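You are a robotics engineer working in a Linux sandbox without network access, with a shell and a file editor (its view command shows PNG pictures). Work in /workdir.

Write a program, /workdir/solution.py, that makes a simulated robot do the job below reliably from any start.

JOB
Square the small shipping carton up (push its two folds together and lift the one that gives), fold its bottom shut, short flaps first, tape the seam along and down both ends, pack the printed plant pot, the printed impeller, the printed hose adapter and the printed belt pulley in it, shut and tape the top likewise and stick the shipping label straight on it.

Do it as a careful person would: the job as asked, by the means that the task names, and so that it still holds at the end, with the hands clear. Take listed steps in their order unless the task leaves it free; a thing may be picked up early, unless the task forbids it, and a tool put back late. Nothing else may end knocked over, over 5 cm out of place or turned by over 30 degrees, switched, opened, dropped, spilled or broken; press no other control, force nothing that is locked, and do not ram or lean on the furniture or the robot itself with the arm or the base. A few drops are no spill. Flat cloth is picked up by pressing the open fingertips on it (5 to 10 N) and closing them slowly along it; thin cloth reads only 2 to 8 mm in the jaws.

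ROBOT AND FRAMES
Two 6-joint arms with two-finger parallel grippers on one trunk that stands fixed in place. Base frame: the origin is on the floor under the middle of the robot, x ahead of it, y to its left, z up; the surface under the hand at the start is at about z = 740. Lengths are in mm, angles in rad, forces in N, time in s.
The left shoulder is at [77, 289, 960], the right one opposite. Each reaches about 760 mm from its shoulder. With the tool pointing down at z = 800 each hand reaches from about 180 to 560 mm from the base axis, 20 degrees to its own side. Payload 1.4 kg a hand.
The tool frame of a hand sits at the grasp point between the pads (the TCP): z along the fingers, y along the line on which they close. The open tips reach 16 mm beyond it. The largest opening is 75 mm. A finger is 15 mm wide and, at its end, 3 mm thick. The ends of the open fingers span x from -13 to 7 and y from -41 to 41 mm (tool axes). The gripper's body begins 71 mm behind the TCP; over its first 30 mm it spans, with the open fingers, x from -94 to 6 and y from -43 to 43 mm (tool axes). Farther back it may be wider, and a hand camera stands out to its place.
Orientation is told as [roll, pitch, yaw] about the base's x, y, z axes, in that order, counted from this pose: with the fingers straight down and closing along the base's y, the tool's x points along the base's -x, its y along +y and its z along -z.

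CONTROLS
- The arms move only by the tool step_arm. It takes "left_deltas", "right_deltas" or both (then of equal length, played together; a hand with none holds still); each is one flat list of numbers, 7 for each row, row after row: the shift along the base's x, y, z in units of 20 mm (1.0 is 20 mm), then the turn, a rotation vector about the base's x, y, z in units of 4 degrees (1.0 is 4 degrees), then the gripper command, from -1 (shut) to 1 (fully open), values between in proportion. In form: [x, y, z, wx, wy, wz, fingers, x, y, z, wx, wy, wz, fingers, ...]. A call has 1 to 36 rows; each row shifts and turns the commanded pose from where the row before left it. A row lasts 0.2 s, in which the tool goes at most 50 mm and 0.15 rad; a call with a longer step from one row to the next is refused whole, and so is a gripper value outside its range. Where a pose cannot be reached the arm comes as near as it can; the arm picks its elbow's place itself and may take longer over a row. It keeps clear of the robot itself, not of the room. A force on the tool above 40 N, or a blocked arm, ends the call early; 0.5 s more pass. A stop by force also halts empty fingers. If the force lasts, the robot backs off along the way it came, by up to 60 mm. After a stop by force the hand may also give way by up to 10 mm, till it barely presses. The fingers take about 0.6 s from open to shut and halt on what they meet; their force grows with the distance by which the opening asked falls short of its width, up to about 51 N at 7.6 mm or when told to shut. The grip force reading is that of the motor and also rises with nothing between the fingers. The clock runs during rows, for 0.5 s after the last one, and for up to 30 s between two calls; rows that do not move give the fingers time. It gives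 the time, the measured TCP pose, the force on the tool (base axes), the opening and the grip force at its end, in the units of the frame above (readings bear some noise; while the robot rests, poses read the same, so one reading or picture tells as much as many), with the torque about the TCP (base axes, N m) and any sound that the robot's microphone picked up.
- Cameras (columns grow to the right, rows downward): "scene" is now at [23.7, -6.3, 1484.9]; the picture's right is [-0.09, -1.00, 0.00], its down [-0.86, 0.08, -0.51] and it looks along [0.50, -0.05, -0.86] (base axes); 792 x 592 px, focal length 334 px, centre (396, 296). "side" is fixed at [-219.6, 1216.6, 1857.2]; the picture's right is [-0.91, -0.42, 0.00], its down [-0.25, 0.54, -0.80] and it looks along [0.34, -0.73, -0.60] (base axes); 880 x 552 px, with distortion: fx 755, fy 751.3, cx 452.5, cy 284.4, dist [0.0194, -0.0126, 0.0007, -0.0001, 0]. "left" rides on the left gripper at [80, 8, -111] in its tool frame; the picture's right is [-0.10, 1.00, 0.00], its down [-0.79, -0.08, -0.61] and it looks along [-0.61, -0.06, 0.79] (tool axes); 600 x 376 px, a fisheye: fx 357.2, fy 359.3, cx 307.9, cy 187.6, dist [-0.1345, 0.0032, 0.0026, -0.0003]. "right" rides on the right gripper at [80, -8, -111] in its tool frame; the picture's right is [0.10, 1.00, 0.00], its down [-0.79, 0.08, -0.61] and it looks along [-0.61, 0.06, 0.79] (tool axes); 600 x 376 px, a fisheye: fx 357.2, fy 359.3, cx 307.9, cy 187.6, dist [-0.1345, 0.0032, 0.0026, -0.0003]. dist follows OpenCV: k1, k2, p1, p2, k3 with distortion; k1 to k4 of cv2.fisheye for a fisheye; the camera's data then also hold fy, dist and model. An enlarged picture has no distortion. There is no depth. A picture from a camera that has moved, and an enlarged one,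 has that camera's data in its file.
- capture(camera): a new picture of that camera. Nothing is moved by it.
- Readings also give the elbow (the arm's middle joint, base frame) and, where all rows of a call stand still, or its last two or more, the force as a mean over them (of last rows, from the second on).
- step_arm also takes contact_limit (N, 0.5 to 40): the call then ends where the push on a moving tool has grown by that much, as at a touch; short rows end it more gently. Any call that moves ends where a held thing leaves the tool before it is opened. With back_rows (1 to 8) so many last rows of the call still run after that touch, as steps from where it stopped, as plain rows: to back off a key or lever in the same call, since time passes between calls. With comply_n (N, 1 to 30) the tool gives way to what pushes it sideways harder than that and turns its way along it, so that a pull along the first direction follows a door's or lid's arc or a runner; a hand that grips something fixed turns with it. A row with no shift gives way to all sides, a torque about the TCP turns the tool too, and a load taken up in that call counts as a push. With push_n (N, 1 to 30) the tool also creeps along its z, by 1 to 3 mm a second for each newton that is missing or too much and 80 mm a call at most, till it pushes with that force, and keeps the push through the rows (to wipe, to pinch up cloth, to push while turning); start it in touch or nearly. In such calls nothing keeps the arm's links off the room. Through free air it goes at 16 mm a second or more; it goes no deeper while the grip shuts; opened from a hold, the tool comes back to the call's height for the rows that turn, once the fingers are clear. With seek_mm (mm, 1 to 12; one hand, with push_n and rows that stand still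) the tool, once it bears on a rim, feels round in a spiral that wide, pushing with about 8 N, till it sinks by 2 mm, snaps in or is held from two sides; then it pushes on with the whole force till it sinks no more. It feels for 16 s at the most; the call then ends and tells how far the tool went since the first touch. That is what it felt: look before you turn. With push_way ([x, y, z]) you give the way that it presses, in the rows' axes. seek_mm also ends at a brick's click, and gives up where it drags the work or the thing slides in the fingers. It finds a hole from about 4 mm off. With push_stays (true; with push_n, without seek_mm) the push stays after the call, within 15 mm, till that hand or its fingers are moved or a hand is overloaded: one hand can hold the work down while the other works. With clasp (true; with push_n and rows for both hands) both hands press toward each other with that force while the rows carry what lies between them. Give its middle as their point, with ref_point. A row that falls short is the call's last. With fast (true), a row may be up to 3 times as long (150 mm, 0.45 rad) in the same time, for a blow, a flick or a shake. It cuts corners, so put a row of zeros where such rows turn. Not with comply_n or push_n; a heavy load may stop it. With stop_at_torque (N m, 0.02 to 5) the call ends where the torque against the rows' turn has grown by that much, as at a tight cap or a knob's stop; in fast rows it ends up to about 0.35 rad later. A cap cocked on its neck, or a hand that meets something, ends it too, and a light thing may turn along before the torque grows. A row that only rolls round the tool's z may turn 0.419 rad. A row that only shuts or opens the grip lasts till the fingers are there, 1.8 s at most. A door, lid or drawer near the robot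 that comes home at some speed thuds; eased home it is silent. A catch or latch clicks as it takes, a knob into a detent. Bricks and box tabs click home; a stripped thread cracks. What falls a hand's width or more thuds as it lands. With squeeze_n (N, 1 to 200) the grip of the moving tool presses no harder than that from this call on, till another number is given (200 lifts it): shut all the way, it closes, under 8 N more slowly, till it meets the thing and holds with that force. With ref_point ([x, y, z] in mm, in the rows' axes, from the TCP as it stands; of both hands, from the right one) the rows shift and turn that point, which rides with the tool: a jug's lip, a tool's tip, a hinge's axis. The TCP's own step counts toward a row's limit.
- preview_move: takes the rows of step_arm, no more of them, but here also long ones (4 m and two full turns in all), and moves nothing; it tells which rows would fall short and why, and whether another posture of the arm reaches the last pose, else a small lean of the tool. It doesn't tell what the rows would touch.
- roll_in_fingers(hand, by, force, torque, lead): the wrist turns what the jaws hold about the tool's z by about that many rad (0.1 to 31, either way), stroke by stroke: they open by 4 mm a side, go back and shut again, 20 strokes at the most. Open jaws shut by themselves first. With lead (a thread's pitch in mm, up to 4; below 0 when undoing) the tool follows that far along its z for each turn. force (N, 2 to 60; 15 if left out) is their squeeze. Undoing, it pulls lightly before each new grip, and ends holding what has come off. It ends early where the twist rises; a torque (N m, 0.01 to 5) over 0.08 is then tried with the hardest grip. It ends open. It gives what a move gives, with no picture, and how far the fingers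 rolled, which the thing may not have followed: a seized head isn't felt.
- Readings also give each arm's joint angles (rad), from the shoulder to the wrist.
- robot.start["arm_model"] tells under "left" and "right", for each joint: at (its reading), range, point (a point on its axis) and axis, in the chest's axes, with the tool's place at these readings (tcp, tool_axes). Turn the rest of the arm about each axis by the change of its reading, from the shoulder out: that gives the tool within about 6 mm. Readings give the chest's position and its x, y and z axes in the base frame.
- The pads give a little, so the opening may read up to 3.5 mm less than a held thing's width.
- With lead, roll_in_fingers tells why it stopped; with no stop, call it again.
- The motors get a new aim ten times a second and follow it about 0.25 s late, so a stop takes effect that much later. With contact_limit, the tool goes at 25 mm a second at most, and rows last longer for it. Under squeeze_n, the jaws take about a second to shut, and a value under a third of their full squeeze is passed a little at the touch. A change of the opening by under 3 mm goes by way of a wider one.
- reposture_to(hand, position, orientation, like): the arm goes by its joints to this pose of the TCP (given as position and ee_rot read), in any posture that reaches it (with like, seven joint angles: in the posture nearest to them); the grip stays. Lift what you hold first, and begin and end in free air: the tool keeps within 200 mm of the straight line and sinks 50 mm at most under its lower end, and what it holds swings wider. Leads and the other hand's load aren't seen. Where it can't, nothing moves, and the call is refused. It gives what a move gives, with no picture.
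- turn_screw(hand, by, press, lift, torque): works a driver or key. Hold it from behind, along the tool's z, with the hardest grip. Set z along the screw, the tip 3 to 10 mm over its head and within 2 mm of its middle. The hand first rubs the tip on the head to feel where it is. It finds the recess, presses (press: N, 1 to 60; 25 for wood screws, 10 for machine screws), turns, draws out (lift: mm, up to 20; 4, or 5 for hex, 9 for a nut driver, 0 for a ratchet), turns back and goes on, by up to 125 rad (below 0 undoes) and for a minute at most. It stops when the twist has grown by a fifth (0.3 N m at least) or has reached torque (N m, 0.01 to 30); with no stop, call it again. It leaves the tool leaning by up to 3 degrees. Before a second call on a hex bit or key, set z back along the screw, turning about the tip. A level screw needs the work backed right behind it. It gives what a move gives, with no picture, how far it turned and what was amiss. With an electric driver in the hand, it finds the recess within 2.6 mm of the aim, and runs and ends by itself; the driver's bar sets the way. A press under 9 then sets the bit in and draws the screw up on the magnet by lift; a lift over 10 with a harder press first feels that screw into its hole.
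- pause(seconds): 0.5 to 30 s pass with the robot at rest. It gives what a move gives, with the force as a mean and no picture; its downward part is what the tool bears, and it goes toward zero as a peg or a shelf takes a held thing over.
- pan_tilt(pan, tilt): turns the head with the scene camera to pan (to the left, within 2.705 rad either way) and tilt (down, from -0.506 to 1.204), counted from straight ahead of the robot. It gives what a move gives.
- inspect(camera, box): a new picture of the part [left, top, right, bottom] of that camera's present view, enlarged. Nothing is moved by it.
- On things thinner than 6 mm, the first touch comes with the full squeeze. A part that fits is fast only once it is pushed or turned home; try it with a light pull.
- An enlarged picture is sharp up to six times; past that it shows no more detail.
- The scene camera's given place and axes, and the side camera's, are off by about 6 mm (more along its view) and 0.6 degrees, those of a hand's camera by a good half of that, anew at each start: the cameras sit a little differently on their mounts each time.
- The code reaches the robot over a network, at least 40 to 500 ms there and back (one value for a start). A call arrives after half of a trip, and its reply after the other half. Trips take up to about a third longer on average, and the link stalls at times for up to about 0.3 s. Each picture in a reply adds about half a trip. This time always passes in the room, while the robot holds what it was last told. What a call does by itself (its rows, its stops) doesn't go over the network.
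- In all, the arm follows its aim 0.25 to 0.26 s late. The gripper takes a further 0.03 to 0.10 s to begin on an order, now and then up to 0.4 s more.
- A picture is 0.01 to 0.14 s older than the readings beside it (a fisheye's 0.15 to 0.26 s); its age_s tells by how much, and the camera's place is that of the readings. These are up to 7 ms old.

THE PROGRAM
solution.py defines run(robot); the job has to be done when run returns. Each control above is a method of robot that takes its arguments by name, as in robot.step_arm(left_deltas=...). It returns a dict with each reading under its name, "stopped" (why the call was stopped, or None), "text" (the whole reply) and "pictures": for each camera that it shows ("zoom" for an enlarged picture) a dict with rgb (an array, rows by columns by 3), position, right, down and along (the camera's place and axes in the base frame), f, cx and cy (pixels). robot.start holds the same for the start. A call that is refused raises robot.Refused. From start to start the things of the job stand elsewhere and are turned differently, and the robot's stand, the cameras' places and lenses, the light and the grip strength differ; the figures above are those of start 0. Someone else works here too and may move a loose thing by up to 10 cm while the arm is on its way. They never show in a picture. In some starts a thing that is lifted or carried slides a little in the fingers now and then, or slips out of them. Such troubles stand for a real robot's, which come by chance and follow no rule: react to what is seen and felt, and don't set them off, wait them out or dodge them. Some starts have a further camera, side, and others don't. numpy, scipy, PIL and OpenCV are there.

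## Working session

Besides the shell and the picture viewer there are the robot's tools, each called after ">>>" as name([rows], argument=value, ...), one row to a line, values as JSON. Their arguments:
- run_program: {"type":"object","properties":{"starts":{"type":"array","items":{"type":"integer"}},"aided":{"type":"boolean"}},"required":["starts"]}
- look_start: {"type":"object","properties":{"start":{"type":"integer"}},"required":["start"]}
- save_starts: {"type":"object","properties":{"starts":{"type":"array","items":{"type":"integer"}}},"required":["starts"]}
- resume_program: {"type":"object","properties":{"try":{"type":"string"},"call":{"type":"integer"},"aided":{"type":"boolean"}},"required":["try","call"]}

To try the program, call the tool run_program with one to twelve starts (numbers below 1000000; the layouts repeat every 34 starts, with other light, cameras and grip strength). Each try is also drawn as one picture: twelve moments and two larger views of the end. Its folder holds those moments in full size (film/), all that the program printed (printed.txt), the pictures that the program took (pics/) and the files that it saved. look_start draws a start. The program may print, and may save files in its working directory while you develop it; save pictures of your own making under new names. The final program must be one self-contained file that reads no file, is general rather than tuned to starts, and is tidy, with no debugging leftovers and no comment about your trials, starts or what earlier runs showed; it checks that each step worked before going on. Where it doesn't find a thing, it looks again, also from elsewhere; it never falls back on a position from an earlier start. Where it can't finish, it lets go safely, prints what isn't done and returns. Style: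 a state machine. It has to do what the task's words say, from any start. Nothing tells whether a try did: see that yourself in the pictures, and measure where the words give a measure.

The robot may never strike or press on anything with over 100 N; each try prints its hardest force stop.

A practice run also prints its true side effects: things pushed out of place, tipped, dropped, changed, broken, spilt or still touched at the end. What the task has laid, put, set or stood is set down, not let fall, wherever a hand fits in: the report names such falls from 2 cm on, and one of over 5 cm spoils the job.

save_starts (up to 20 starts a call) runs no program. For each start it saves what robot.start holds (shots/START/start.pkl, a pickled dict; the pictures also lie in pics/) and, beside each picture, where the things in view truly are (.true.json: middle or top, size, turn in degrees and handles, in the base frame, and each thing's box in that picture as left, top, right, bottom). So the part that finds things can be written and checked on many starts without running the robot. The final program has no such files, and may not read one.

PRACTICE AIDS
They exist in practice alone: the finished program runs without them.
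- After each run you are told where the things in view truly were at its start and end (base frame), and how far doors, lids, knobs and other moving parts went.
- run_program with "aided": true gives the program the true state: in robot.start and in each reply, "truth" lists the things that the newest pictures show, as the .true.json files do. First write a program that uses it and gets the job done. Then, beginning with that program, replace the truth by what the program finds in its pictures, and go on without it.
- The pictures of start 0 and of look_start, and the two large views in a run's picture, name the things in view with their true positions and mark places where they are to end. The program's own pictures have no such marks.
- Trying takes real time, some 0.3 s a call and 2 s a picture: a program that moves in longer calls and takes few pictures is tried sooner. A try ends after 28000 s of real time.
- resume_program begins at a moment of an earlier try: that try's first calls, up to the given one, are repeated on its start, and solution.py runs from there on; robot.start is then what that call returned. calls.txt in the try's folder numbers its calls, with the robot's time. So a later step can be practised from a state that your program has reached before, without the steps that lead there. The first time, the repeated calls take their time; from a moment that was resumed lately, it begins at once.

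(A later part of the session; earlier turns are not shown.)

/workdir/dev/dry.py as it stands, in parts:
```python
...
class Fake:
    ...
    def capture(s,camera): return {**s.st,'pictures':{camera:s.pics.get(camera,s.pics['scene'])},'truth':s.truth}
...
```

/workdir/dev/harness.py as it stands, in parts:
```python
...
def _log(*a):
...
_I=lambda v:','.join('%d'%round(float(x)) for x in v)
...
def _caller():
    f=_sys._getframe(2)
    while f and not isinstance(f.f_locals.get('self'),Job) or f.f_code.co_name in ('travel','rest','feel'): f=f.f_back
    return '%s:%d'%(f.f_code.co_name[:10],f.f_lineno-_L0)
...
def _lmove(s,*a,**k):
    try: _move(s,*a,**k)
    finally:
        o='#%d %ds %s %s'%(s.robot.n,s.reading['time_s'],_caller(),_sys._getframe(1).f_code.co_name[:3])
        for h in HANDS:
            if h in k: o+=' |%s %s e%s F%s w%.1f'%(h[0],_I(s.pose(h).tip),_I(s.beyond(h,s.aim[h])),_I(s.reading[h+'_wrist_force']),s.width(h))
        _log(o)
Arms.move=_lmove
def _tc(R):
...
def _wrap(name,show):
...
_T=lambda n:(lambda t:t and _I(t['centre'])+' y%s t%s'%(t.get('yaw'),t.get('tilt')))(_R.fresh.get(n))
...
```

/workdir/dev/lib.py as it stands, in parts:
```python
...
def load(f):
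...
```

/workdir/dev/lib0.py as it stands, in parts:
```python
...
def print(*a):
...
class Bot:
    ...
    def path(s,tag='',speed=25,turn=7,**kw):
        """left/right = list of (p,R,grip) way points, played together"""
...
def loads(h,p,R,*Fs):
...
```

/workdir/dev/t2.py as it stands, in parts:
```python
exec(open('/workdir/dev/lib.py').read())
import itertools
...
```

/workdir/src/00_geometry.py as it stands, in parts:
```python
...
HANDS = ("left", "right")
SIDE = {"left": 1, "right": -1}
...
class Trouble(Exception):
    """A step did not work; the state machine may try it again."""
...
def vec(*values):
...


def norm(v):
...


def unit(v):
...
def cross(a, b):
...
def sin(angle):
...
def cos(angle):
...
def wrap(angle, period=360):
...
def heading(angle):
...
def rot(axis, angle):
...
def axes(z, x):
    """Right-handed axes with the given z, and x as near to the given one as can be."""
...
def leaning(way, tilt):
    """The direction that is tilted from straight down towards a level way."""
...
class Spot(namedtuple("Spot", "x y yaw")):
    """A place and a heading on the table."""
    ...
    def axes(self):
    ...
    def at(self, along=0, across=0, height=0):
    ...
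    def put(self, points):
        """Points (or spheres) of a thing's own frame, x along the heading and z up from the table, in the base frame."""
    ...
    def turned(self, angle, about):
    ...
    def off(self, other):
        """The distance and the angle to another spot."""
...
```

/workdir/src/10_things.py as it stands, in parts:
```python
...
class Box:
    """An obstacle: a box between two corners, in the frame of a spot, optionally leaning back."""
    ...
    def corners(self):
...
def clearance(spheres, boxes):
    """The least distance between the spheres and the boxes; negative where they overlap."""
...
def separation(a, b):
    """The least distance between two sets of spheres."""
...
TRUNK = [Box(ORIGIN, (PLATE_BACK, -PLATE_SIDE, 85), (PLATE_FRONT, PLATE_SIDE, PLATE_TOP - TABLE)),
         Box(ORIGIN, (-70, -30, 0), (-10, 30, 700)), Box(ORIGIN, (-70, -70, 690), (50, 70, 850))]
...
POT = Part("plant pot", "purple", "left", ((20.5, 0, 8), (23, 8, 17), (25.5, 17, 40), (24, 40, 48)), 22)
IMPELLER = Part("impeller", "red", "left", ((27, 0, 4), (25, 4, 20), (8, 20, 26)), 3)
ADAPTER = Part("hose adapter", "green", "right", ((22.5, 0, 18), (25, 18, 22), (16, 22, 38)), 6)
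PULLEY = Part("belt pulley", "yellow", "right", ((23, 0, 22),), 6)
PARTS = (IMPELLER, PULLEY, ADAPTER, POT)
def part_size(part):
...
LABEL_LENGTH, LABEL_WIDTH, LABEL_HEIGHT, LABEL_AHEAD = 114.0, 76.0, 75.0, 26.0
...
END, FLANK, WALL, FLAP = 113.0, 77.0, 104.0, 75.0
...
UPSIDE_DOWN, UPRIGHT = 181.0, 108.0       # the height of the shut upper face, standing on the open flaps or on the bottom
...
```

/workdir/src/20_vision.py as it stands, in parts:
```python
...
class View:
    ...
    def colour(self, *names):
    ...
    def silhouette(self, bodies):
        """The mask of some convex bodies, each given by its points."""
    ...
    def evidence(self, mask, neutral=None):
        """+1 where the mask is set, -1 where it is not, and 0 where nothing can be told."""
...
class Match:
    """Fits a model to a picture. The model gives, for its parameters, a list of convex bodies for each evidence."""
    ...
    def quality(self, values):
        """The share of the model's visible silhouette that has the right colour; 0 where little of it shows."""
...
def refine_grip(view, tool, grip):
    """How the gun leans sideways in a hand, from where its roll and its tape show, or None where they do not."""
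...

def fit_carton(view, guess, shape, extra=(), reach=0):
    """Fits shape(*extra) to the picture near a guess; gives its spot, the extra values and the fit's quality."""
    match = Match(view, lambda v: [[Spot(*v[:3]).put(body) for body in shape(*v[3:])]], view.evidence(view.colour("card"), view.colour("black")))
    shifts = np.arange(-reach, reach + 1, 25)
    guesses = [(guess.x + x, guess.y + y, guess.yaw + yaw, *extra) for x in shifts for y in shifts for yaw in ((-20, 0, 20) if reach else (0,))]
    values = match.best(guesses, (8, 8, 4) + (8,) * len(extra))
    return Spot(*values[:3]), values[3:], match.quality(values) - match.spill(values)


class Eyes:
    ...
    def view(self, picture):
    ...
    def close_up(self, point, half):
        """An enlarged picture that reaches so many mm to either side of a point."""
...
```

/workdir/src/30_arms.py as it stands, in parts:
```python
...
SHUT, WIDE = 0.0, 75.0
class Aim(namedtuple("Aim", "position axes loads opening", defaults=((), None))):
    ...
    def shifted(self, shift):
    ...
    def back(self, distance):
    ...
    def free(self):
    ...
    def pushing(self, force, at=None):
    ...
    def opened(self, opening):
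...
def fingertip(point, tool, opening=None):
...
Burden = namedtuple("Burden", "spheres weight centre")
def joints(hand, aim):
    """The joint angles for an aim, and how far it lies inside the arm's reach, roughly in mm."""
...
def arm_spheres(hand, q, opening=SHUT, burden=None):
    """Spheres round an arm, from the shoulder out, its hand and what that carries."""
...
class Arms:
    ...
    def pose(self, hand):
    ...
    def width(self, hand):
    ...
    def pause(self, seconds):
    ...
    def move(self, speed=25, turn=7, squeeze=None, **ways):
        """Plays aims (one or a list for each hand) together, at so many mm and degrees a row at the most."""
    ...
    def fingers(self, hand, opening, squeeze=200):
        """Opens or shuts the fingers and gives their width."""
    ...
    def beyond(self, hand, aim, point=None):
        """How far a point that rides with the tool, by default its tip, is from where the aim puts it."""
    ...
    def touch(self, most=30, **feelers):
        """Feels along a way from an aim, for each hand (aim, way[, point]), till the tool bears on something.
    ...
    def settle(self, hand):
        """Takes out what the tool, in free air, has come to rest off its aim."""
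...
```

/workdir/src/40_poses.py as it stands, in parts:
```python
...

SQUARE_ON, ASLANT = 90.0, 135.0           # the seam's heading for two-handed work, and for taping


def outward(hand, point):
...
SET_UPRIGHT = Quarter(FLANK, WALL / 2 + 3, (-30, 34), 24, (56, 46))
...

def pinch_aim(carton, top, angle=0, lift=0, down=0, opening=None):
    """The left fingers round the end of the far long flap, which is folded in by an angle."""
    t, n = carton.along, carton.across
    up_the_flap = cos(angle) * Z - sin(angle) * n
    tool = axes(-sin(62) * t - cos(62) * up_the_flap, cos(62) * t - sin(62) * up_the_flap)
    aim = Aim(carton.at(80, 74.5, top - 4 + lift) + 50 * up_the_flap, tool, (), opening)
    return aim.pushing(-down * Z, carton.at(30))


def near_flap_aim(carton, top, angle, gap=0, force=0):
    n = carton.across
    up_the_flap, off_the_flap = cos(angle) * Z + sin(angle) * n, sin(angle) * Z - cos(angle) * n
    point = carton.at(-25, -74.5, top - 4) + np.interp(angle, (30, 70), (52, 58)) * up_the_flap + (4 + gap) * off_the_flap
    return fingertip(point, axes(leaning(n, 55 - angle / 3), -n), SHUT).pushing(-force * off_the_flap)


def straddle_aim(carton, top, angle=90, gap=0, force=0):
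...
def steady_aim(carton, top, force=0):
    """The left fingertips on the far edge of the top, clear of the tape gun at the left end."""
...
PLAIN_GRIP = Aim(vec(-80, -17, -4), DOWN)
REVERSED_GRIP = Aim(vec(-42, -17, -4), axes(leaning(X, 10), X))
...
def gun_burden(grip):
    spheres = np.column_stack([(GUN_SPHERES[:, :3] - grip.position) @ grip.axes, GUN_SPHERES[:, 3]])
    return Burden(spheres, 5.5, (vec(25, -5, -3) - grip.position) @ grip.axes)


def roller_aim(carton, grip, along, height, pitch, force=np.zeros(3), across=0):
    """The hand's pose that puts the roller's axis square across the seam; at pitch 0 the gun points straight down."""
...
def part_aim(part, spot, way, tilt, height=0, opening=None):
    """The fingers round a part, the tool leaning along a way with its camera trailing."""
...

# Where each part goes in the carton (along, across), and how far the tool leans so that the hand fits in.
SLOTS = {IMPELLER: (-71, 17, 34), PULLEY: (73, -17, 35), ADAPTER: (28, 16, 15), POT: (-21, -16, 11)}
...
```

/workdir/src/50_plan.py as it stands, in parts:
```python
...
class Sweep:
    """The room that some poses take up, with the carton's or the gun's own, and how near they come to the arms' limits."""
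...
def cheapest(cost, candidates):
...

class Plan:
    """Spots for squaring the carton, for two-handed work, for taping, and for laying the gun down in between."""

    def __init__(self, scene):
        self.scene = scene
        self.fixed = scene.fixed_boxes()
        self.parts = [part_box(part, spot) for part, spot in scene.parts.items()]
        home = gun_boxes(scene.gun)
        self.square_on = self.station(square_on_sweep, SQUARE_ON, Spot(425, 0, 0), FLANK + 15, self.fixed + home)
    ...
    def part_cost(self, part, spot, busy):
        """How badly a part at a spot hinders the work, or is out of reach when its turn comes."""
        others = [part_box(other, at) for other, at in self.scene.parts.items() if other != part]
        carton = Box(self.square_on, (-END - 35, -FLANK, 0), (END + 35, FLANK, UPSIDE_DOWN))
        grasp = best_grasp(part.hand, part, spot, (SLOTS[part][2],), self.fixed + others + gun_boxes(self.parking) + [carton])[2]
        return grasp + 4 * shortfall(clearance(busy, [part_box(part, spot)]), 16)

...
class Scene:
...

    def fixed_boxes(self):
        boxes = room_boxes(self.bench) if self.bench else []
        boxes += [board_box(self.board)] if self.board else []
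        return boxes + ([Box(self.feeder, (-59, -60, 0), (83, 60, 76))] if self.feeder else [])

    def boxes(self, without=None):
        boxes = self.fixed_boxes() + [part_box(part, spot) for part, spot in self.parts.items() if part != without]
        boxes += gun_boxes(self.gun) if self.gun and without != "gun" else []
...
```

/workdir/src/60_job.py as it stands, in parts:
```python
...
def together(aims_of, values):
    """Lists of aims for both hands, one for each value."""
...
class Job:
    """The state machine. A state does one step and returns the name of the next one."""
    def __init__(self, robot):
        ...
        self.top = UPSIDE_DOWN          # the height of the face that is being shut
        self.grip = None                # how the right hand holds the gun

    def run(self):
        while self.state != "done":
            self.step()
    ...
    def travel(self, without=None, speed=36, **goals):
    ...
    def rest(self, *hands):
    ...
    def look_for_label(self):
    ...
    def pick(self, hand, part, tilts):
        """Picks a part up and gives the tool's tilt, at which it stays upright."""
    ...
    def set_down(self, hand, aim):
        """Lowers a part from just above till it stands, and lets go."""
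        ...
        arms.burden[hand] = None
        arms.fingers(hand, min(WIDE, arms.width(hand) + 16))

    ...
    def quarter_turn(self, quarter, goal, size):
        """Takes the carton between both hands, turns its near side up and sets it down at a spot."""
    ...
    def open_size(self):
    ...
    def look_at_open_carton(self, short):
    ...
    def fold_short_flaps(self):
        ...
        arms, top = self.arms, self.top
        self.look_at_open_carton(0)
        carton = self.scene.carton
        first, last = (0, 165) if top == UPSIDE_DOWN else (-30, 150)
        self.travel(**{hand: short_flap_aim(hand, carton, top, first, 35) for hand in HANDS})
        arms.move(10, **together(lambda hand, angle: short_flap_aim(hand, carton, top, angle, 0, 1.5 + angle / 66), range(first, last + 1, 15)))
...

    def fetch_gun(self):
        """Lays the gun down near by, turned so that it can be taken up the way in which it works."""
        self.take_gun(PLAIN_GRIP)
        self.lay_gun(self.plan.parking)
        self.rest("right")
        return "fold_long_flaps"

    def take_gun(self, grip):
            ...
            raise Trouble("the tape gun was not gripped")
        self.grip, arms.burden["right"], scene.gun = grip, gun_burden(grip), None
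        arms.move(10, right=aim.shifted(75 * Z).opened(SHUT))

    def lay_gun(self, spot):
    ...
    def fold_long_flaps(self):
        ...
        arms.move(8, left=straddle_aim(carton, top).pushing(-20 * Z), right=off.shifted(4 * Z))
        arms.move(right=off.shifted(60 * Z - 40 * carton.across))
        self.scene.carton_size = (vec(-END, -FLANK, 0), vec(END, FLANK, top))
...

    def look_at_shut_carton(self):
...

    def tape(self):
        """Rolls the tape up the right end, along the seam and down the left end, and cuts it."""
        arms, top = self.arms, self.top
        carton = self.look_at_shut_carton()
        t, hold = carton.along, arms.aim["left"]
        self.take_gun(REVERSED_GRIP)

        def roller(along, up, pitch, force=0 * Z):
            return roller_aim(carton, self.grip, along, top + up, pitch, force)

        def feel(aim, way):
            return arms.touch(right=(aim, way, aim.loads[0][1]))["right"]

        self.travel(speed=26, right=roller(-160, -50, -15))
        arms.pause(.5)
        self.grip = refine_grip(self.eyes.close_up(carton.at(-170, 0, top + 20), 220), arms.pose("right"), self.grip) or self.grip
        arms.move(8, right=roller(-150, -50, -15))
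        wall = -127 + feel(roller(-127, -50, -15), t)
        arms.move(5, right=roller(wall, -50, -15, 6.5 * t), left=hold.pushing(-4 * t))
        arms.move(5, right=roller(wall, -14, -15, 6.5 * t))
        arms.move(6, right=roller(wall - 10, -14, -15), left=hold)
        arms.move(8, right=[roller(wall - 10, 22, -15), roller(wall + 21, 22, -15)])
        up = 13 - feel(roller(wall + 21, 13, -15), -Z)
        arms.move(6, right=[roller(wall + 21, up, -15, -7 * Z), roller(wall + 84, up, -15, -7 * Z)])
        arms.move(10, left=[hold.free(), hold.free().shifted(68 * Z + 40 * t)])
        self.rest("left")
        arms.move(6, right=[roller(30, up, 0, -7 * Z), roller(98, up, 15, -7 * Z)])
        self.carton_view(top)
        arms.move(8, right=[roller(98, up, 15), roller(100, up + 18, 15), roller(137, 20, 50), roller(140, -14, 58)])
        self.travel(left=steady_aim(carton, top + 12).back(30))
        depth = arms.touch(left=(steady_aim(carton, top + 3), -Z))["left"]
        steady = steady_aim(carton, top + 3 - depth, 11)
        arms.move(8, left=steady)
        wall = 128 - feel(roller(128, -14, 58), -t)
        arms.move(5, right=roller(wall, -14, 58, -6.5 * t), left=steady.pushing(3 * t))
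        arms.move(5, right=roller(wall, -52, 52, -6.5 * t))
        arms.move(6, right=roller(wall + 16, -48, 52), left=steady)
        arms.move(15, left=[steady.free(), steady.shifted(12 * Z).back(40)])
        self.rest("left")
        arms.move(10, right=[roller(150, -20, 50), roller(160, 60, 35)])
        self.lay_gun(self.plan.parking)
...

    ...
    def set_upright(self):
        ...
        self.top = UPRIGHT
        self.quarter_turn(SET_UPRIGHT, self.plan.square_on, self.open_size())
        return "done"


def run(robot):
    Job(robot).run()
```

```bash
cd /workdir && cat > /tmp/e.py <<'EOF'
import sys; sys.path.insert(0,'/workdir/dev'); from ed import *
fn('40_poses','near_flap_aim','''
def near_flap_aim(carton, top, angle, gap=0, force=0):
    n = carton.across
    up_the_flap, off_the_flap = cos(angle) * Z + sin(angle) * n, sin(angle) * Z - cos(angle) * n
    point = carton.at(-35, -74.5, top - 4) + np.interp(angle, (30, 70), (52, 58)) * up_the_flap + (4 + gap) * off_the_flap
    return fingertip(point, axes(leaning(n, 55 - angle / 3) + .25 * carton.along, -n), SHUT).pushing(-force * off_the_flap)
''')
sub('40_poses','return Burden(spheres, 5.5,','return Burden(spheres, 5.0,')
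sub('60_job','arms.move(right=off.shifted(60 * Z - 40 * carton.across))','arms.move(right=off.shifted(12 * Z).back(60))')
fn('60_job','tape','''
    def tape(self):
        """Rolls the tape up the right end, along the seam and down the left end, and cuts it."""
        arms, top = self.arms, self.top
        carton = self.look_at_shut_carton()
        t, hold = carton.along, arms.aim["left"]
        self.take_gun(REVERSED_GRIP)
        grip = self.grip

        def roller(along, up, pitch, force=0 * Z):
            return roller_aim(carton, grip, along, top + up, pitch, force)

        def press(force, stages, **left):
            """Rolls from stage to stage, and takes the place where the roller bears at each as its true one."""
            nonlocal grip
            for stage in stages:
                for _ in range(3):
                    aim = roller(*stage, force)
                    arms.move(6, 4, right=aim, **left)
                    error = arms.beyond("right", aim, aim.loads[0][1]) @ unit(force) * unit(force)
                    grip = grip._replace(position=grip.position + error @ aim.axes @ grip.axes.T)
                    if norm(error) < 6:
                        break

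        self.travel(speed=26, right=roller(-160, -52, -15))
        arms.pause(.5)
        grip = refine_grip(self.eyes.close_up(carton.at(-170, 0, top + 20), 220), arms.pose("right"), grip) or grip
        arms.move(8, right=roller(-135, -52, -15))
        press(7 * t, [(-125, -52, -15), (-125, -17, -15)], left=hold.pushing(-4 * t))
        arms.move(6, right=roller(-135, -17, -15), left=hold)
        arms.move(8, right=[roller(-135, 22, -15), roller(-104, 20, -15)])
        press(-9 * Z, [(-104, 12, -15), (-41, 12, -15)])
        arms.move(10, left=[hold.free(), hold.free().shifted(68 * Z + 40 * t)])
        self.rest("left")
        press(-9 * Z, [(25, 12, 5), (65, 12, 28), (99, 12, 48)])
        arms.move(8, right=[roller(99, 12, 48), roller(101, 28, 50), roller(138, 24, 55), roller(140, -15, 58)])
        self.travel(left=steady_aim(carton, top + 12).back(30))
        depth = arms.touch(left=(steady_aim(carton, top + 3), -Z))["left"]
        steady = steady_aim(carton, top + 3 - depth, 11)
        arms.move(8, left=steady, right=roller(133, -15, 58))
        press(-7 * t, [(125, -15, 58), (125, -54, 52)], left=steady.pushing(3 * t))
        arms.move(6, right=roller(141, -50, 52), left=steady)
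        arms.move(15, left=[steady.free(), steady.shifted(12 * Z).back(40)])
        self.rest("left")
        arms.move(10, right=[roller(150, -20, 50), roller(160, 60, 35)])
        self.lay_gun(self.plan.parking)
        self.rest("right")
        return "turn_back" if top == UPSIDE_DOWN else "return_gun"
''')
EOF
python3 /tmp/e.py
python3 - <<'EOF'
import re
p='/workdir/dev/harness.py'; s=open(p).read()
s=s.replace("""            if h in k: o+=' |%s %s e%s F%s w%.1f'%(h[0],_I(s.pose(h).tip),_I(s.beyond(h,s.aim[h])),_I(s.reading[h+'_wrist_force']),s.width(h))""",
"""            if h in k:
                pt=s.aim[h].loads[0][1] if s.burden[h] and s.burden[h].weight>2 and s.aim[h].loads else None
                o+=' |%s %s e%s F%s w%.1f'%(h[0],_I(s.pose(h).tip),_I(s.beyond(h,s.aim[h],pt)),_I(s.reading[h+'_wrist_force']),s.width(h))""")
s=s.replace("('travel','rest','feel')","('travel','rest','feel','press')")
open(p,'w').write(s)
EOF
python3 - <<'EOF'
import json
T=json.load(open('/workdir/shots/0/pics/000_scene.true.json')) if __import__('os').path.exists('/workdir/shots/0/pics/000_scene.true.json') else None
for t in (T if isinstance(T,list) else T.get('things',T)): print(str(t)[:260])
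EOF
./mk open_flaps "job.plan.parking=job.plan.parking"
```

```text
{'name': 'small shipping carton', 'centre': [407.0, -21.0, 742.0], 'size': [220.0, 101.0, 4.0], 'yaw': -72.0, 'tilt': 0, 'foot_top_z': [740.0, 743.0]}
{'name': 'printed plant pot', 'centre': [387.0, 366.0, 764.0], 'size': [52.0, 52.0, 48.0], 'yaw': 66.0, 'tilt': 0, 'foot_top_z': [740.0, 788.0], 'box': [211, 319, 240, 345]}
{'name': 'small shipping carton inside', 'top': [364.0, -34.0, 818.0], 'size': [208.0, 138.0], 'yaw': -72.0}
{'name': 'printed impeller', 'centre': [389.0, 205.0, 753.0], 'size': [54.0, 54.0, 26.0], 'yaw': 149.0, 'tilt': 0, 'foot_top_z': [740.0, 766.0], 'box': [285, 318, 308, 341]}
{'name': 'printed hose adapter', 'centre': [301.0, -304.0, 759.0], 'size': [50.0, 50.0, 38.0], 'yaw': -127.0, 'tilt': 0, 'foot_top_z': [740.0, 778.0], 'box': [498, 332, 522, 355]}
{'name': 'printed belt pulley', 'centre': [286.0, -426.0, 751.0], 'size': [46.0, 46.0, 22.0], 'yaw': -105.0, 'tilt': 0, 'foot_top_z': [740.0, 762.0], 'box': [550, 333, 574, 355]}
{'name': 'shipping label', 'centre': [524.0, 278.0, 815.0], 'size': [76.0, 114.0, 0.0], 'yaw': -57.0, 'tilt': 0, 'foot_top_z': [814.0, 816.0], 'box': [239, 249, 268, 295]}
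{'name': 'small shipping carton back bottom flap', 'centre': [368.0, -191.0, 751.0], 'handles': [[351.0, -234.0, 751.0]], 'moves': 'turns', 'axis': [0.31, -0.95, 0.0], 'pivot': [405.0, -179.0, 751.0], 'now': 0.0, 'shut_open': [90.0, 0.0], 'box': [412, 297, 503
{'name': 'small shipping carton front bottom flap', 'centre': [322.0, -48.0, 742.0], 'handles': [[283.0, -23.0, 742.0]], 'moves': 'turns', 'axis': [-0.31, 0.95, 0.0], 'pivot': [359.0, -36.0, 742.0], 'now': 0.0, 'shut_open': [90.0, 0.0], 'box': [357, 326, 449, 
{'name': 'small shipping carton left bottom flap', 'centre': [315.0, -13.0, 748.0], 'handles': [[294.0, -45.0, 749.0]], 'moves': 'turns', 'axis': [0.31, -0.95, 0.03], 'pivot': [352.0, -2.0, 748.0], 'now': 0.0, 'shut_open': [90.0, 0.0], 'box': [354, 324, 422, 3
{'name': 'small shipping carton back wall', 'centre': [453.0, -163.0, 751.0], 'moves': 'turns', 'axis': [-0.95, -0.31, 0.0], 'pivot': [486.0, -268.0, 749.0], 'now': 178.0, 'shut_open': [90.0, 0.0], 'box': [394, 279, 466, 325]}
{'name': 'small shipping carton left wall', 'centre': [396.0, 13.0, 748.0], 'moves': 'turns', 'axis': [-0.95, -0.31, 0.0], 'pivot': [419.0, -59.0, 749.0], 'now': 2.0, 'shut_open': [90.0, 0.0], 'box': [340, 294, 410, 348]}
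{'name': 'small shipping carton left top flap', 'centre': [477.0, 39.0, 748.0], 'handles': [[505.0, 48.0, 748.0]], 'moves': 'turns', 'axis': [-0.31, 0.95, -0.03], 'pivot': [441.0, 27.0, 748.0], 'now': 0.0, 'shut_open': [90.0, 0.0], 'box': [336, 272, 393, 315]}
{'name': 'small shipping carton back top flap', 'centre': [537.0, -136.0, 751.0], 'handles': [[566.0, -127.0, 751.0]], 'moves': 'turns', 'axis': [-0.31, 0.95, 0.0], 'pivot': [501.0, -148.0, 751.0], 'now': 0.0, 'shut_open': [90.0, 0.0], 'box': [384, 261, 432, 2
{'name': 'small shipping carton front top flap', 'centre': [491.0, 7.0, 742.0], 'handles': [[520.0, 16.0, 742.0]], 'moves': 'turns', 'axis': [0.31, -0.95, 0.0], 'pivot': [455.0, -5.0, 742.0], 'now': 0.0, 'shut_open': [90.0, 0.0], 'box': [346, 272, 395, 294]}
{'name': 'label feeder', 'centre': [546.0, 292.0, 777.0], 'size': [120.0, 118.0, 75.0], 'yaw': -57.0, 'tilt': 0, 'foot_top_z': [740.0, 815.0], 'box': [227, 240, 270, 305]}
01:55:25
```

```bash
cd /workdir && cat > dev/s_slot.py <<'EOF'
exec(open('/workdir/dev/lib.py').read())
c=Spot(425,0,90)
def walls(open_):
    B=[Box(c,(-113,74,0),(113,77,181)),Box(c,(-113,-77,0),(113,-74,181)),Box(c,(110,-77,0),(113,77,105)),Box(c,(-113,-77,0),(-110,77,105))]
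    for s in (1,-1):
        b=Box(c,(-1.5,-71,0),(1.5,71,75),s*open_); b.centre=b.centre+c.at(s*110,0,105)-c.origin; B.append(b)
    return B
def aim(part,al,ac,tilt,h,op):
    return part_aim(part,Spot(*c.at(al,ac)[:2],0),-SIDE[part.hand]*c.along,tilt,7+h,op)
for part,als in ((IMPELLER,(-60,-66,-72)),(PULLEY,(62,68,74)),(ADAPTER,(18,24,30)),(POT,(-12,-18,-24))):
  for al in als:
    o=''
    for tilt in ((20,25,30,35,40) if abs(al)>50 else (0,5,10,15,20)):
        a=aim(part,al,0,tilt,0,2*part_size(part)[0]+14); q,sp=joints(part.hand,a)
        S=arm_spheres(part.hand,q,min(75,a.opening))
        o+=' t%d: %3d/%3d r%d'%(tilt,clearance(S,walls(25)[2:]),clearance(S,walls(10)[2:]),sp)
    print(part.name[:6],al,o,' across room %d'%clearance(S,walls(25)[:2]))
EOF
python3 dev/s_slot.py
```

```text
impell -60  t20: -15/-15 r49 t25:  -8/ -8 r64 t30:  -1/ -1 r78 t35:   6/  6 r92 t40:  14/ 14 r105  across room 9
impell -66  t20: -16/-17 r45 t25: -14/-14 r60 t30:  -6/ -7 r74 t35:   1/  0 r88 t40:   8/  8 r102  across room 9
impell -72  t20: -16/-22 r41 t25: -17/-16 r56 t30: -12/-13 r71 t35:  -4/ -5 r85 t40:   3/  2 r98  across room 9
belt p 62  t20: -17/-17 r48 t25:  -9/-10 r62 t30:  -1/ -2 r77 t35:   5/  5 r90 t40:  13/ 13 r104  across room 11
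belt p 68  t20: -14/-18 r44 t25: -15/-16 r58 t30:  -7/ -8 r73 t35:   0/  0 r87 t40:   8/  7 r100  across room 11
belt p 74  t20: -16/-24 r40 t25: -16/-14 r55 t30: -12/-14 r69 t35:  -4/ -6 r83 t40:   2/  1 r97  across room 12
hose a 18  t0:  -4/ -6 r19 t5:   4/  2 r33 t10:  12/  9 r48 t15:   0/  0 r62 t20:  -9/ -9 r75  across room 12
hose a 24  t0: -10/-11 r15 t5:   0/ -3 r29 t10:   7/  5 r44 t15:   6/  5 r58 t20:  -3/ -3 r72  across room 12
hose a 30  t0: -15/-17 r11 t5:  -6/ -9 r25 t10:   2/  0 r40 t15:   7/  7 r54 t20:   2/  2 r68  across room 12
plant  -12  t0:   7/  2 r22 t5:  13/ 11 r36 t10:  13/  6 r49 t15:   2/ -3 r63 t20:  -8/-12 r77  across room 12
plant  -18  t0:   1/ -3 r17 t5:   7/  5 r31 t10:  14/ 12 r46 t15:   7/  2 r60 t20:  -3/ -6 r73  across room 12
plant  -24  t0:  -4/ -9 r13 t5:   1/  0 r27 t10:   8/  7 r42 t15:  13/  8 r56 t20:   2/  0 r70  across room 12
```

```bash
cd /workdir && cat dev/tp.py | head -30; ls shots | tr '\n' ' '; python3 - <<'EOF'
import json,glob
o=[]
for s in range(34):
    T={}
    for f in glob.glob('/workdir/shots/%d/pics/*.true.json'%s):
        d=json.load(open(f)); d=d if isinstance(d,list) else d.get('things',d)
        for t in d: T[t['name']]=t
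    t=T.get('shipping label') or T.get('label feeder')
    o.append('%d:%s'%(s,t and '%d,%d,%d'%(t['centre'][0],t['centre'][1],t['yaw'])))
print(' '.join(o))
EOF
```

```text
exec(open('/workdir/dev/lib.py').read())
def scene_of(d):
    if os.path.exists(d+'/scene.pkl'):
        sc=Scene(); D=pickle.load(open(d+'/scene.pkl','rb'))
        for k in ('bench','board','feeder','gun','carton'): setattr(sc,k,Spot(*D[k]) if D[k] else None)
        sc.parts={p:Spot(*D['parts'][p.name]) for p in PARTS if p.name in D['parts']}; return sc
    p=load(d+'/01_scene'); m=find_mount([p]); v=View(p,m); sc=Scene(); b=sc.bench=find_bench(v); sc.gun=find_gun(v,b); sc.carton=find_flat(v,b)
    T=json.load(open(d+'/truth.json'))['shipping label']; sc.feeder=Spot(*Spot(*T['centre'][:2],T['yaw']-90).at(-26)[:2],T['yaw']-90)
    v.hide([x.corners() for x in gun_boxes(sc.gun)]); sc.parts={p:find_part(v,p,bench=b) for p in PARTS}; v.hide([sc.carton.put(corners(FLAT_LOW,FLAT_HIGH))]); sc.board=find_board(v,b); return sc
def sketch(sc,pl,moves,name):
    im=np.full((330,560,3),255,np.uint8); P=lambda p:np.int32(np.c_[(560-p[:,1])*.45,(880-p[:,0])*.45])
    def poly(p,c): cv2.polylines(im,[cv2.convexHull(P(p))],True,c,1,cv2.LINE_AA)
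    poly(table_box(sc.bench).corners(),(0,0,0)); poly(TRUNK[0].corners(),(0,0,0))
    for b in sc.boxes(): poly(b.corners(),(130,130,130))
    poly(pl.squaring.put(corners(FLAT_LOW,FLAT_HIGH)),(0,120,255)); poly(pl.square_on.put(standing_shape(1)),(0,160,0)); poly(pl.taping.put(standing_shape(1)),(255,0,0))
    for b in gun_boxes(pl.parking): poly(b.corners(),(0,0,255))
    for a,b in moves: cv2.arrowedLine(im,*map(tuple,P(vec(a.origin,b.origin)).tolist()),(255,0,255),2)
    cv2.putText(im,name,(5,320),0,.6,(0,0,0),2); return im
ims=[]
for d in sys.argv[1:]:
    sc=scene_of(d); t=time.time(); pl=Plan(sc); I=lambda s:'%d,%d,%d'%s
    def info(sw,obs): return 'r%d t%d o%d'%(sw.reach,clearance(sw.spheres,TRUNK),clearance(sw.spheres,obs))
    o='%s e%d F %s %s%s| S %s %s| T %s %s| P %s c%d'%(d[9:],sc.bench.x,I(pl.squaring),info(squaring_sweep(pl.squaring),pl.fixed),'' if pl.squaring is sc.carton else ' drag',I(pl.square_on),info(square_on_sweep(pl.square_on),pl.fixed),I(pl.taping),info(taping_sweep(pl.taping),pl.fixed),I(pl.parking),pl.parking_cost(pl.parking))
    mv=[]
    for p in sc.parts:
        s=pl.better_spot(p)
        if s: mv.append((sc.parts[p],s)); sc.parts[p]=s
    busy=pl.busy(); print(o,'| parts',[int(pl.part_cost(p,s,busy)) for p,s in sc.parts.items()],'mv',len(mv),'t%d'%(time.time()-t)); ims.append(sketch(sc,pl,mv,d[9:]))
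while len(ims)%3: ims.append(ims[0]*0)
cv2.imwrite('view/a.png',np.vstack([np.hstack(ims[i:i+3]) for i in range(0,len(ims),3)]))
0 1 10 11 12 13 14 15 16 17 18 19 2 20 21 22 23 24 25 26 27 28 29 3 30 31 32 33 4 5 6 7 8 9 0:524,278,-57 1:364,294,-72 2:501,313,-60 3:636,269,-54 4:663,262,-16 5:618,170,-47 6:550,304,-46 7:765,-141,-66 8:567,278,-43 9:492,257,-45 10:613,323,-10 11:542,257,-45 12:600,331,-46 13:581,215,-23 14:545,311,-74 15:592,307,-45 16:573,331,-36 17:598,307,-72 18:592,307,-45 19:575,345,-73 20:601,238,-37 21:542,257,-45 22:714,262,-10 23:642,357,-45 24:666,308,-15 25:535,197,-77 26:664,250,-40 27:712,318,-66 28:544,269,-9 29:600,269,-28 30:592,307,-45 31:714,372,-83 32:642,307,-45 33:581,305,-28
```

```bash
cd /workdir && cat > /tmp/e.py <<'EOF'
import sys; sys.path.insert(0,'/workdir/dev'); from ed import *
fn('40_poses','label_aim','''
def label_aim(label, height, skew, tilt, depth=13, opening=None):
    """The left fingers above and below the label's free end, at an angle to its length; the label dips by the tilt."""
    way = heading(label.yaw + 180 + skew)
    tool = rot(label.across, tilt) @ axes(way, cross(Z, way))
    return fingertip(label.at(LABEL_LENGTH / 2, 0, height) + depth * way, tool, opening)
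''')
EOF
python3 /tmp/e.py; cat > dev/s_lab.py <<'EOF'
exec(open('/workdir/dev/lib.py').read())
L="0:524,278,-57 1:364,294,-72 4:663,262,-16 5:618,170,-47 7:765,-141,-66 10:613,323,-10 13:581,215,-23 20:601,238,-37 22:714,262,-10 24:666,308,-15 28:544,269,-9 29:600,269,-28 31:714,372,-83 33:581,305,-28"
for w in L.split():
    n,v=w.split(':'); x,y,yaw=map(int,v.split(',')); lab=Spot(x,y,yaw-90); o=''
    for skew in (0,-10,-20,-30,-40):
        sw=Sweep([('left',label_aim(lab,75,skew,10,d,26)) for d in (-30,13)]+[('left',label_aim(lab,75,skew,10).shifted(123*lab.along+70*Z))])
        o+=' s%d r%d t%d |'%(skew,sw.reach,clearance(sw.spheres,TRUNK))
    print(w,o)
c=Spot(440,-110,135); top=Box(c,(-113,-77,0),(113,77,108))
for skew in (0,-15,-30,-40):
  o=''
  for tilt in (35,45,55):
    a=label_aim(Spot(*c.at(0,-25)[:2],135),108+19,skew,tilt); q,sp=joints('left',a); S=arm_spheres('left',q,8)
    best=[]
    for az in range(-90,91,15):
      for tl in (15,30,45):
        way=heading(az+45); r=fingertip(c.at(-38,-25,108),axes(leaning(way,tl),-way),SHUT); qr,spr=joints('right',r); Sr=arm_spheres('right',qr)
        best.append((round(min(separation(S,Sr),spr,clearance(Sr,TRUNK))),az+45,tl))
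    o+=' tilt%d r%d top%d trunk%d right%s|'%(tilt,sp,clearance(S[:-10],[top]),clearance(S,TRUNK),max(best))
  print(skew,o)
EOF
python3 dev/s_lab.py
```

```text
0:524,278,-57  s0 r32 t59 | s-10 r9 t38 | s-20 r-43 t17 | s-30 r-88 t3 | s-40 r-122 t-4 |
1:364,294,-72  s0 r-127 t-57 | s-10 r-222 t-68 | s-20 r-530 t-72 | s-30 r-554 t-70 | s-40 r-545 t-70 |
4:663,262,-16  s0 r-198 t23 | s-10 r-159 t25 | s-20 r-86 t22 | s-30 r3 t37 | s-40 r49 t47 |
5:618,170,-47  s0 r-26 t33 | s-10 r34 t52 | s-20 r58 t54 | s-30 r69 t56 | s-40 r30 t57 |
7:765,-141,-66  s0 r-175 t17 | s-10 r-142 t13 | s-20 r-112 t11 | s-30 r-86 t10 | s-40 r-64 t10 |
10:613,323,-10  s0 r-179 t23 | s-10 r-139 t25 | s-20 r-64 t33 | s-30 r29 t50 | s-40 r53 t53 |
13:581,215,-23  s0 r-180 t19 | s-10 r-143 t22 | s-20 r-51 t33 | s-30 r28 t54 | s-40 r51 t55 |
20:601,238,-37  s0 r-95 t32 | s-10 r27 t54 | s-20 r43 t56 | s-30 r71 t57 | s-40 r25 t58 |
22:714,262,-10  s0 r-275 t24 | s-10 r-240 t26 | s-20 r-179 t25 | s-30 r-82 t19 | s-40 r-28 t29 |
24:666,308,-15  s0 r-179 t25 | s-10 r-133 t26 | s-20 r-45 t33 | s-30 r28 t45 | s-40 r69 t48 |
28:544,269,-9  s0 r-199 t18 | s-10 r-181 t19 | s-20 r-146 t21 | s-30 r-57 t33 | s-40 r24 t57 |
29:600,269,-28  s0 r-138 t23 | s-10 r-41 t33 | s-20 r31 t55 | s-30 r54 t56 | s-40 r47 t57 |
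31:714,372,-83  s0 r33 t56 | s-10 r28 t56 | s-20 r28 t56 | s-30 r36 t56 | s-40 r50 t54 |
33:581,305,-28  s0 r-126 t31 | s-10 r28 t53 | s-20 r34 t57 | s-30 r59 t58 | s-40 r19 t59 |
0  tilt35 r125 top41 trunk78 right(71, 90, 45)| tilt45 r130 top53 trunk78 right(70, 90, 45)| tilt55 r133 top66 trunk76 right(68, 90, 45)|
-15  tilt35 r112 top41 trunk79 right(72, 90, 45)| tilt45 r114 top53 trunk79 right(71, 90, 45)| tilt55 r116 top65 trunk77 right(69, 90, 45)|
-30  tilt35 r97 top35 trunk78 right(73, 90, 45)| tilt45 r97 top47 trunk78 right(72, 90, 45)| tilt55 r97 top59 trunk77 right(70, 90, 45)|
-40  tilt35 r85 top28 trunk77 right(74, 90, 45)| tilt45 r83 top40 trunk77 right(73, 90, 45)| tilt55 r82 top45 trunk76 right(71, 90, 45)|
```

```bash
cd /workdir && cat > /tmp/e.py <<'EOF'
import sys; sys.path.insert(0,'/workdir/dev'); from ed import *
# poses
s=open('/workdir/src/40_poses.py').read()
a=s.index('# Where each part goes'); b=s.index('def label_aim')
s=s[:a]+'''# Where each part goes in the carton, how far the tool leans so that the hand fits in, and where the hand enters.
Slot = namedtuple("Slot", "along across tilt entry")
SLOTS = {IMPELLER: Slot(-70, 18, 40, -60), PULLEY: Slot(72, -18, 40, 61), ADAPTER: Slot(29, 18, 15, 26), POT: Slot(-20, -18, 11, -18)}
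FLOOR = 7.0


def slot_aim(part, carton, along, across, height):
    spot = Spot(*carton.at(along, across)[:2], 0)
    return part_aim(part, spot, -SIDE[part.hand] * carton.along, SLOTS[part].tilt, FLOOR + height)


'''+s[b:]
s=s.rstrip('\n')+'''


def label_burden(skew):
    return Burden(np.r_[rot(Y, -skew) @ vec(0, 0, 45), 50][None], 0, np.zeros(3))


def smoothing_aim(label, along, height, force=0):
    """The right fingertips on the label's middle line."""
    way = heading(label.yaw - 50)
    return fingertip(label.at(along, 0, height), axes(leaning(way, 35), -way), SHUT).pushing(-force * Z)


'''
s=s.replace('''def pinch_aim(''','''def spread_aim(hand, carton, angle, gap=0, force=0, radius=55):
    """The shut fingertips inside a short top flap, which is folded out by an angle."""
    out = SIDE[hand] * carton.along
    up_the_flap, onto_the_flap = cos(angle) * Z + sin(angle) * out, cos(angle) * out - sin(angle) * Z
    point = carton.at(SIDE[hand] * 108.5, 0, UPRIGHT - 8) + radius * up_the_flap - (6 + gap) * onto_the_flap
    return fingertip(point, axes(leaning(carton.across, 12), -carton.across), SHUT).pushing(force * onto_the_flap)


def pinch_aim(''')
open('/workdir/src/40_poses.py','w').write(s)
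sub('50_plan','(SLOTS[part][2],)','(SLOTS[part].tilt,)')
sub('50_plan','''class Plan:''','''def best_label_grip(label, obstacles):
    """The angle to the label's length and the tilt at which the left hand takes it best."""
    def cost(choice):
        grip = label_aim(label, LABEL_HEIGHT, *choice, opening=36)
        poses = [("left", aim) for aim in (grip, grip.back(40), grip.shifted(70 * label.along + 60 * Z))]
        return Sweep(poses).cost(obstacles, 10) + (choice[0] / 3) ** 2 + (choice[1] / 2) ** 2

    return cheapest(cost, [(skew, tilt) for skew in range(-50, 51, 5) for tilt in (10, 20, 30, 40, 50)])[0]


class Plan:''')
sub('20_vision','''def fit_carton(''','''def refine_label(view, carton, label, raised=0):
    """The label's spot on the carton's top, its free end raised so high, or None where it is not about there."""
    def model(v):
        flat, rising = corners((-57, -38, 1), (25, 38, 1)), corners((25, -38, 1), (57, 38, 1))
        rising[4:, 2] += raised
        return [[Spot(*v).put(body + UPRIGHT * Z) for body in (flat, rising)]]

    view.seen &= view.silhouette([carton.put(corners((4 - END, 4 - FLANK, UPRIGHT), (END - 4, FLANK - 4, UPRIGHT)))])
    match = Match(view, model, view.evidence(view.colour("grey"), view.colour("black", "slate")))
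    values = match.best([(label.x + x, label.y + y, label.yaw) for x in (-20, 0, 20) for y in (-20, 0, 20)], (6, 6, 5))
    return Spot(*values) if match.quality(values) > .8 else None


def fit_carton(''')
sub('60_job','''        self.quarter_turn(SET_UPRIGHT, self.plan.square_on, self.open_size())
        return "done"
''','''        self.quarter_turn(SET_UPRIGHT, self.plan.square_on, self.open_size())
        return "spread_flaps"

    # ------------------------------------------------------------ packing

    def spread_flaps(self):
        """Folds the short top flaps outward, to let the hands in."""
        arms = self.arms
        self.look_at_open_carton(0)
        carton = self.scene.carton
        self.travel(**{hand: spread_aim(hand, carton, 0, 22, 0, 120) for hand in HANDS})
        arms.move(12, **{hand: spread_aim(hand, carton, 0, 22) for hand in HANDS})
        arms.move(8, **together(lambda hand, angle: spread_aim(hand, carton, angle, 0, .8 + angle / 35), range(0, 61, 15)))
        arms.pause(2)
        arms.move(12, **together(lambda hand, stage: spread_aim(hand, carton, *stage), [(40,), (15,), (0, 10, 0, 120)]))
        self.scene.carton_size = (vec(-END - 35, -FLANK, 0), vec(END + 35, FLANK, UPRIGHT + FLAP))
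        self.rest(*HANDS)
        return "pack"

    def pack(self):
        """Stands the next part on the carton's floor."""
        arms, part = self.arms, next(part for part in PARTS if part not in self.packed)
        hand, slot = part.hand, SLOTS[part]
        near, far = self.look_at_open_carton(-SPREAD)
        carton = self.scene.carton
        self.pick(hand, part, (slot.tilt,))
        middle = FLAP * (sin(near) - sin(far)) / 2
        way_in = [slot_aim(part, carton, *stage) for stage in ((slot.entry, middle, 200), (slot.entry, middle, 110), (slot.entry, 0, 66),
                                                               (slot.along, slot.across, 48))]
        self.travel(speed=28, **{hand: way_in[0]})
        arms.settle(hand)
        arms.move(12, **{hand: way_in[1:]})
        self.set_down(hand, slot_aim(part, carton, slot.along, slot.across, 10))
        self.packed.append(part)
        arms.move(15, **{hand: way_in[::-1]})
        self.rest(hand)
        return "pack" if len(self.packed) < len(PARTS) else "fold_short_flaps"

    # ------------------------------------------------------------ finishing

    def return_gun(self):
        self.take_gun(PLAIN_GRIP)
        self.lay_gun(self.gun_home)
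        self.rest("right")
        return "fetch_label"

    def fetch_label(self):
        """Pinches the label's free end and peels it off its feeder."""
        arms, label = self.arms, self.look_for_label()
        self.skew, tilt = best_label_grip(label, self.scene.boxes("feeder"))
        for depth in (16, 23, 30):
            grip = label_aim(label, LABEL_HEIGHT, self.skew, tilt, depth)
            self.travel(left=grip.back(depth + 28).opened(36))
            arms.settle("left")
            arms.move(8, left=arms.aim["left"].shifted((depth + 28) * grip.axes[:, 2]))
            if arms.fingers("left", SHUT) > .15:
                break
            arms.fingers("left", 36)
            arms.move(10, left=grip.back(depth + 28))
        else:
            raise Trouble("the label was not gripped")
        arms.move(6, left=[grip.shifted(back * label.along + up * Z) for back, up in ((18, 8), (60, 32), (85, 85))])
        arms.burden["left"] = label_burden(self.skew)
        arms.move(12, left=grip.shifted(85 * label.along + 130 * Z))
        return "stick_label"

    def stick_label(self):
        """Lays the label on the carton, straightens it, and presses it on from its far end as the left hand lets go."""
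        arms, carton = self.arms, self.look_at_shut_carton()
        goal = held = Spot(*carton.at(0, -27)[:2], carton.yaw)

        def holding(height, back=0, tilt=35):
            return label_aim(Spot(*held.at(back)[:2], held.yaw), UPRIGHT + height, self.skew, tilt)

        self.travel(speed=22, left=holding(125))
        arms.move(8, left=holding(73))
        for _ in range(3):
            arms.move(5, left=holding(19))
            arms.pause(.5)
            label = refine_label(self.eyes.close_up(carton.at(0, 0, UPRIGHT), 170), carton, goal, 26)
            if not label:
                raise Trouble("the label is not on the carton")
            if label.off(goal)[0] < 9 and label.off(goal)[1] < 2:
                break
            arms.move(6, left=holding(70))
            held = held.turned(wrap(goal.yaw - label.yaw), label.origin)
            held = Spot(*(held.origin + goal.origin - label.origin)[:2], held.yaw)
            arms.move(6, 3, left=holding(70))
        arms.burden["left"] = None
        self.travel(right=smoothing_aim(label, -38, UPRIGHT + 40))
        self.smooth(label, -38, 8)
        arms.fingers("left", 8)
        arms.move(4, left=[holding(21, 12), holding(33, 22, 40), holding(48, 32, 45), holding(68, 42, 50), holding(103, 50, 55)])
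        self.rest("left")
        for along in (0, 38):
            arms.move(10, right=[arms.aim["right"].free(), arms.aim["right"].free().shifted(30 * Z), smoothing_aim(label, along, UPRIGHT + 30)])
            self.smooth(label, along, 7)
        arms.move(10, right=[arms.aim["right"].free(), arms.aim["right"].free().shifted(50 * Z)])
        self.rest("right")
        if not refine_label(self.eyes.close_up(carton.at(0, 0, UPRIGHT), 170), carton, label):
            raise Trouble("the label did not stay on the carton")
        return "done"

    def smooth(self, label, along, force):
        height = UPRIGHT + 4 - self.arms.touch(right=(smoothing_aim(label, along, UPRIGHT + 4), -Z))["right"]
        self.arms.move(8, right=smoothing_aim(label, along, height, force))
''')
sub('60_job','''        self.grip = None                # how the right hand holds the gun
''','''        self.grip = None                # how the right hand holds the gun
        self.skew = None                # how the left hand holds the label
        self.packed = []
''')
sub('60_job','''        self.look_at_open_carton(0)
        carton = self.scene.carton
        first, last = (0, 165) if top == UPSIDE_DOWN else (-30, 150)
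''','''        first, last = (0, 165) if top == UPSIDE_DOWN else (-SPREAD, 150)
        self.look_at_open_carton(first)
        carton = self.scene.carton
''')
sub('40_poses','''SQUARE_ON, ASLANT = 90.0, 135.0           # the seam's heading for two-handed work, and for taping
''','''SQUARE_ON, ASLANT = 90.0, 135.0           # the seam's heading for two-handed work, and for taping
SPREAD = 30                               # how far the short top flaps stand out for packing
''')
sub('50_plan','''    def fixed_boxes(self):''','''    def fixed_boxes(self, without=None):''')
sub('50_plan','''(83, 60, 76))] if self.feeder else [])''','''(83, 60, 76))] if self.feeder and without != "feeder" else [])''')
sub('50_plan','''boxes = self.fixed_boxes() + [part_box''','''boxes = self.fixed_boxes(without) + [part_box''')
sub('60_job','arms.fingers(hand, min(WIDE, arms.width(hand) + 16))','arms.fingers(hand, min(WIDE, arms.width(hand) + 12))')
sub('60_job','''        self.take_gun(PLAIN_GRIP)
        self.lay_gun(self.plan.parking)
''','''        self.gun_home = self.take_gun(PLAIN_GRIP)
        self.lay_gun(self.plan.parking)
''')
sub('60_job','''        self.grip, arms.burden["right"], scene.gun = grip, gun_burden(grip), None
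        arms.move(10, right=aim.shifted(75 * Z).opened(SHUT))
''','''        spot, self.grip, arms.burden["right"], scene.gun = scene.gun, grip, gun_burden(grip), None
        arms.move(10, right=aim.shifted(75 * Z).opened(SHUT))
        return spot
''')
EOF
python3 /tmp/e.py; cat >> dev/harness.py <<'EOF'
_wrap('refine_label',lambda r,a:'%s carton %s | %s %s'%(r and np.array(r),np.array(a[1]),_T('shipping label'),_tc(_R)))
_sd=Job.set_down
def _lsd(s,*a):
    r=_sd(s,*a); s.eyes.robot.capture(camera='scene'); _log('   > parts',[(n[8:12],_I(t['centre']),t.get('tilt')) for n,t in _R.fresh.items() if n.startswith('printed')],_tc(_R)[:50]); return r
Job.set_down=_lsd
EOF
./mk none "job.packed=[]; job.skew=None"
```

```text
02:00:56
```

>>> resume_program(try="runs/050_start0", call=109, aided=true)

```text
start 0: the program ran to its end; ended at 394 s after 75 calls; force stops 0; side effects: none; picture: runs/054_start0/film.png
truly, at the start (base frame, mm): small shipping carton middle [407.0, -21.0, 742.0], turned -72.0 degrees; printed plant pot middle [387.0, 366.0, 764.0], turned 66.0 degrees; small shipping carton inside top [364.0, -34.0, 818.0], turned -72.0 degrees; printed impeller middle [389.0, 205.0, 753.0], turned 149.0 degrees; printed hose adapter middle [301.0, -304.0, 759.0], turned -127.0 degrees; printed belt pulley middle [286.0, -426.0, 751.0], turned -105.0 degrees; shipping label middle [524.0, 278.0, 815.0], turned -57.0 degrees; small shipping carton back bottom flap middle [368.0, -191.0, 751.0], turned to 0.0 degrees (shut 90.0, open 0.0); small shipping carton front bottom flap middle [322.0, -48.0, 742.0], turned to 0.0 degrees (shut 90.0, open 0.0); small shipping carton left bottom flap middle [315.0, -13.0, 748.0], turned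 to 0.0 degrees (shut 90.0, open 0.0); small shipping carton back wall middle [453.0, -163.0, 751.0], turned to 178.0 degrees (shut 90.0, open 0.0); small shipping carton left wall middle [396.0, 13.0, 748.0], turned to 2.0 degrees (shut 90.0, open 0.0); small shipping carton left top flap middle [477.0, 39.0, 748.0], turned to 0.0 degrees (shut 90.0, open 0.0); small shipping carton back top flap middle [537.0, -136.0, 751.0], turned to 0.0 degrees (shut 90.0, open 0.0); small shipping carton front top flap middle [491.0, 7.0, 742.0], turned to 0.0 degrees (shut 90.0, open 0.0); label feeder middle [546.0, 292.0, 777.0], turned -57.0 degrees
truly, at the end (base frame, mm): small shipping carton middle [517.0, -329.0, 742.0], turned -48.0 degrees; printed plant pot middle [387.0, 366.0, 764.0], turned 66.0 degrees; small shipping carton inside top [484.0, -358.0, 818.0], turned -48.0 degrees; printed impeller middle [397.0, 237.0, 753.0], turned 123.0 degrees; printed hose adapter middle [292.0, -328.0, 759.0], turned -133.0 degrees; printed belt pulley middle [286.0, -426.0, 751.0], turned -105.0 degrees; shipping label middle [524.0, 278.0, 815.0], turned -57.0 degrees; small shipping carton back wall middle [518.0, -329.0, 895.0], turned to 90.4 degrees (shut 90.0, open 0.0); small shipping carton back bottom flap middle [480.0, -363.0, 857.0], turned to 90.6 degrees (shut 90.0, open 0.0); small shipping carton back top flap middle [584.0, -270.0, 895.0], turned to 0.1 degrees (shut 90.0, open 0.0); small shipping carton left bottom flap middle [438.0, -301.0, 818.0], turned to 98.8 degrees (shut 90.0, open 0.0); small shipping carton left wall middle [443.0, -246.0, 819.0], turned to 89.6 degrees (shut 90.0, open 0.0)
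truly, parts that move: small shipping carton back bottom flap turns from 90 (shut) to 0 (open) degrees: 0 at the start, -1.5 to 90.8 on the way, 90.6 at the end; small shipping carton front bottom flap turns from 90 (shut) to 0 (open) degrees: 0 at the start, -1.5 to 91 on the way, 90.8 at the end; small shipping carton left bottom flap turns from 90 (shut) to 0 (open) degrees: 0 at the start, 0 to 100.7 on the way, 98.8 at the end; small shipping carton back wall turns from 90 (shut) to 0 (open) degrees: 178 at the start, 87.8 to 178 on the way, 90.4 at the end; small shipping carton left wall turns from 90 (shut) to 0 (open) degrees: 2 at the start, 2 to 92.2 on the way, 89.6 at the end; small shipping carton left top flap turns from 90 (shut) to 0 (open) degrees: 0 at the start, 0 to 3 on the way, 1.4 at the end; small shipping carton back top flap turns from 90 (shut) to 0 (open) degrees: 0 at the start, -2 to 2 on the way, 0.1 at the end; small shipping carton front top flap turns from 90 (shut) to 0 (open) degrees: 0 at the start, 0 to 5.9 on the way, 1.1 at the end
```

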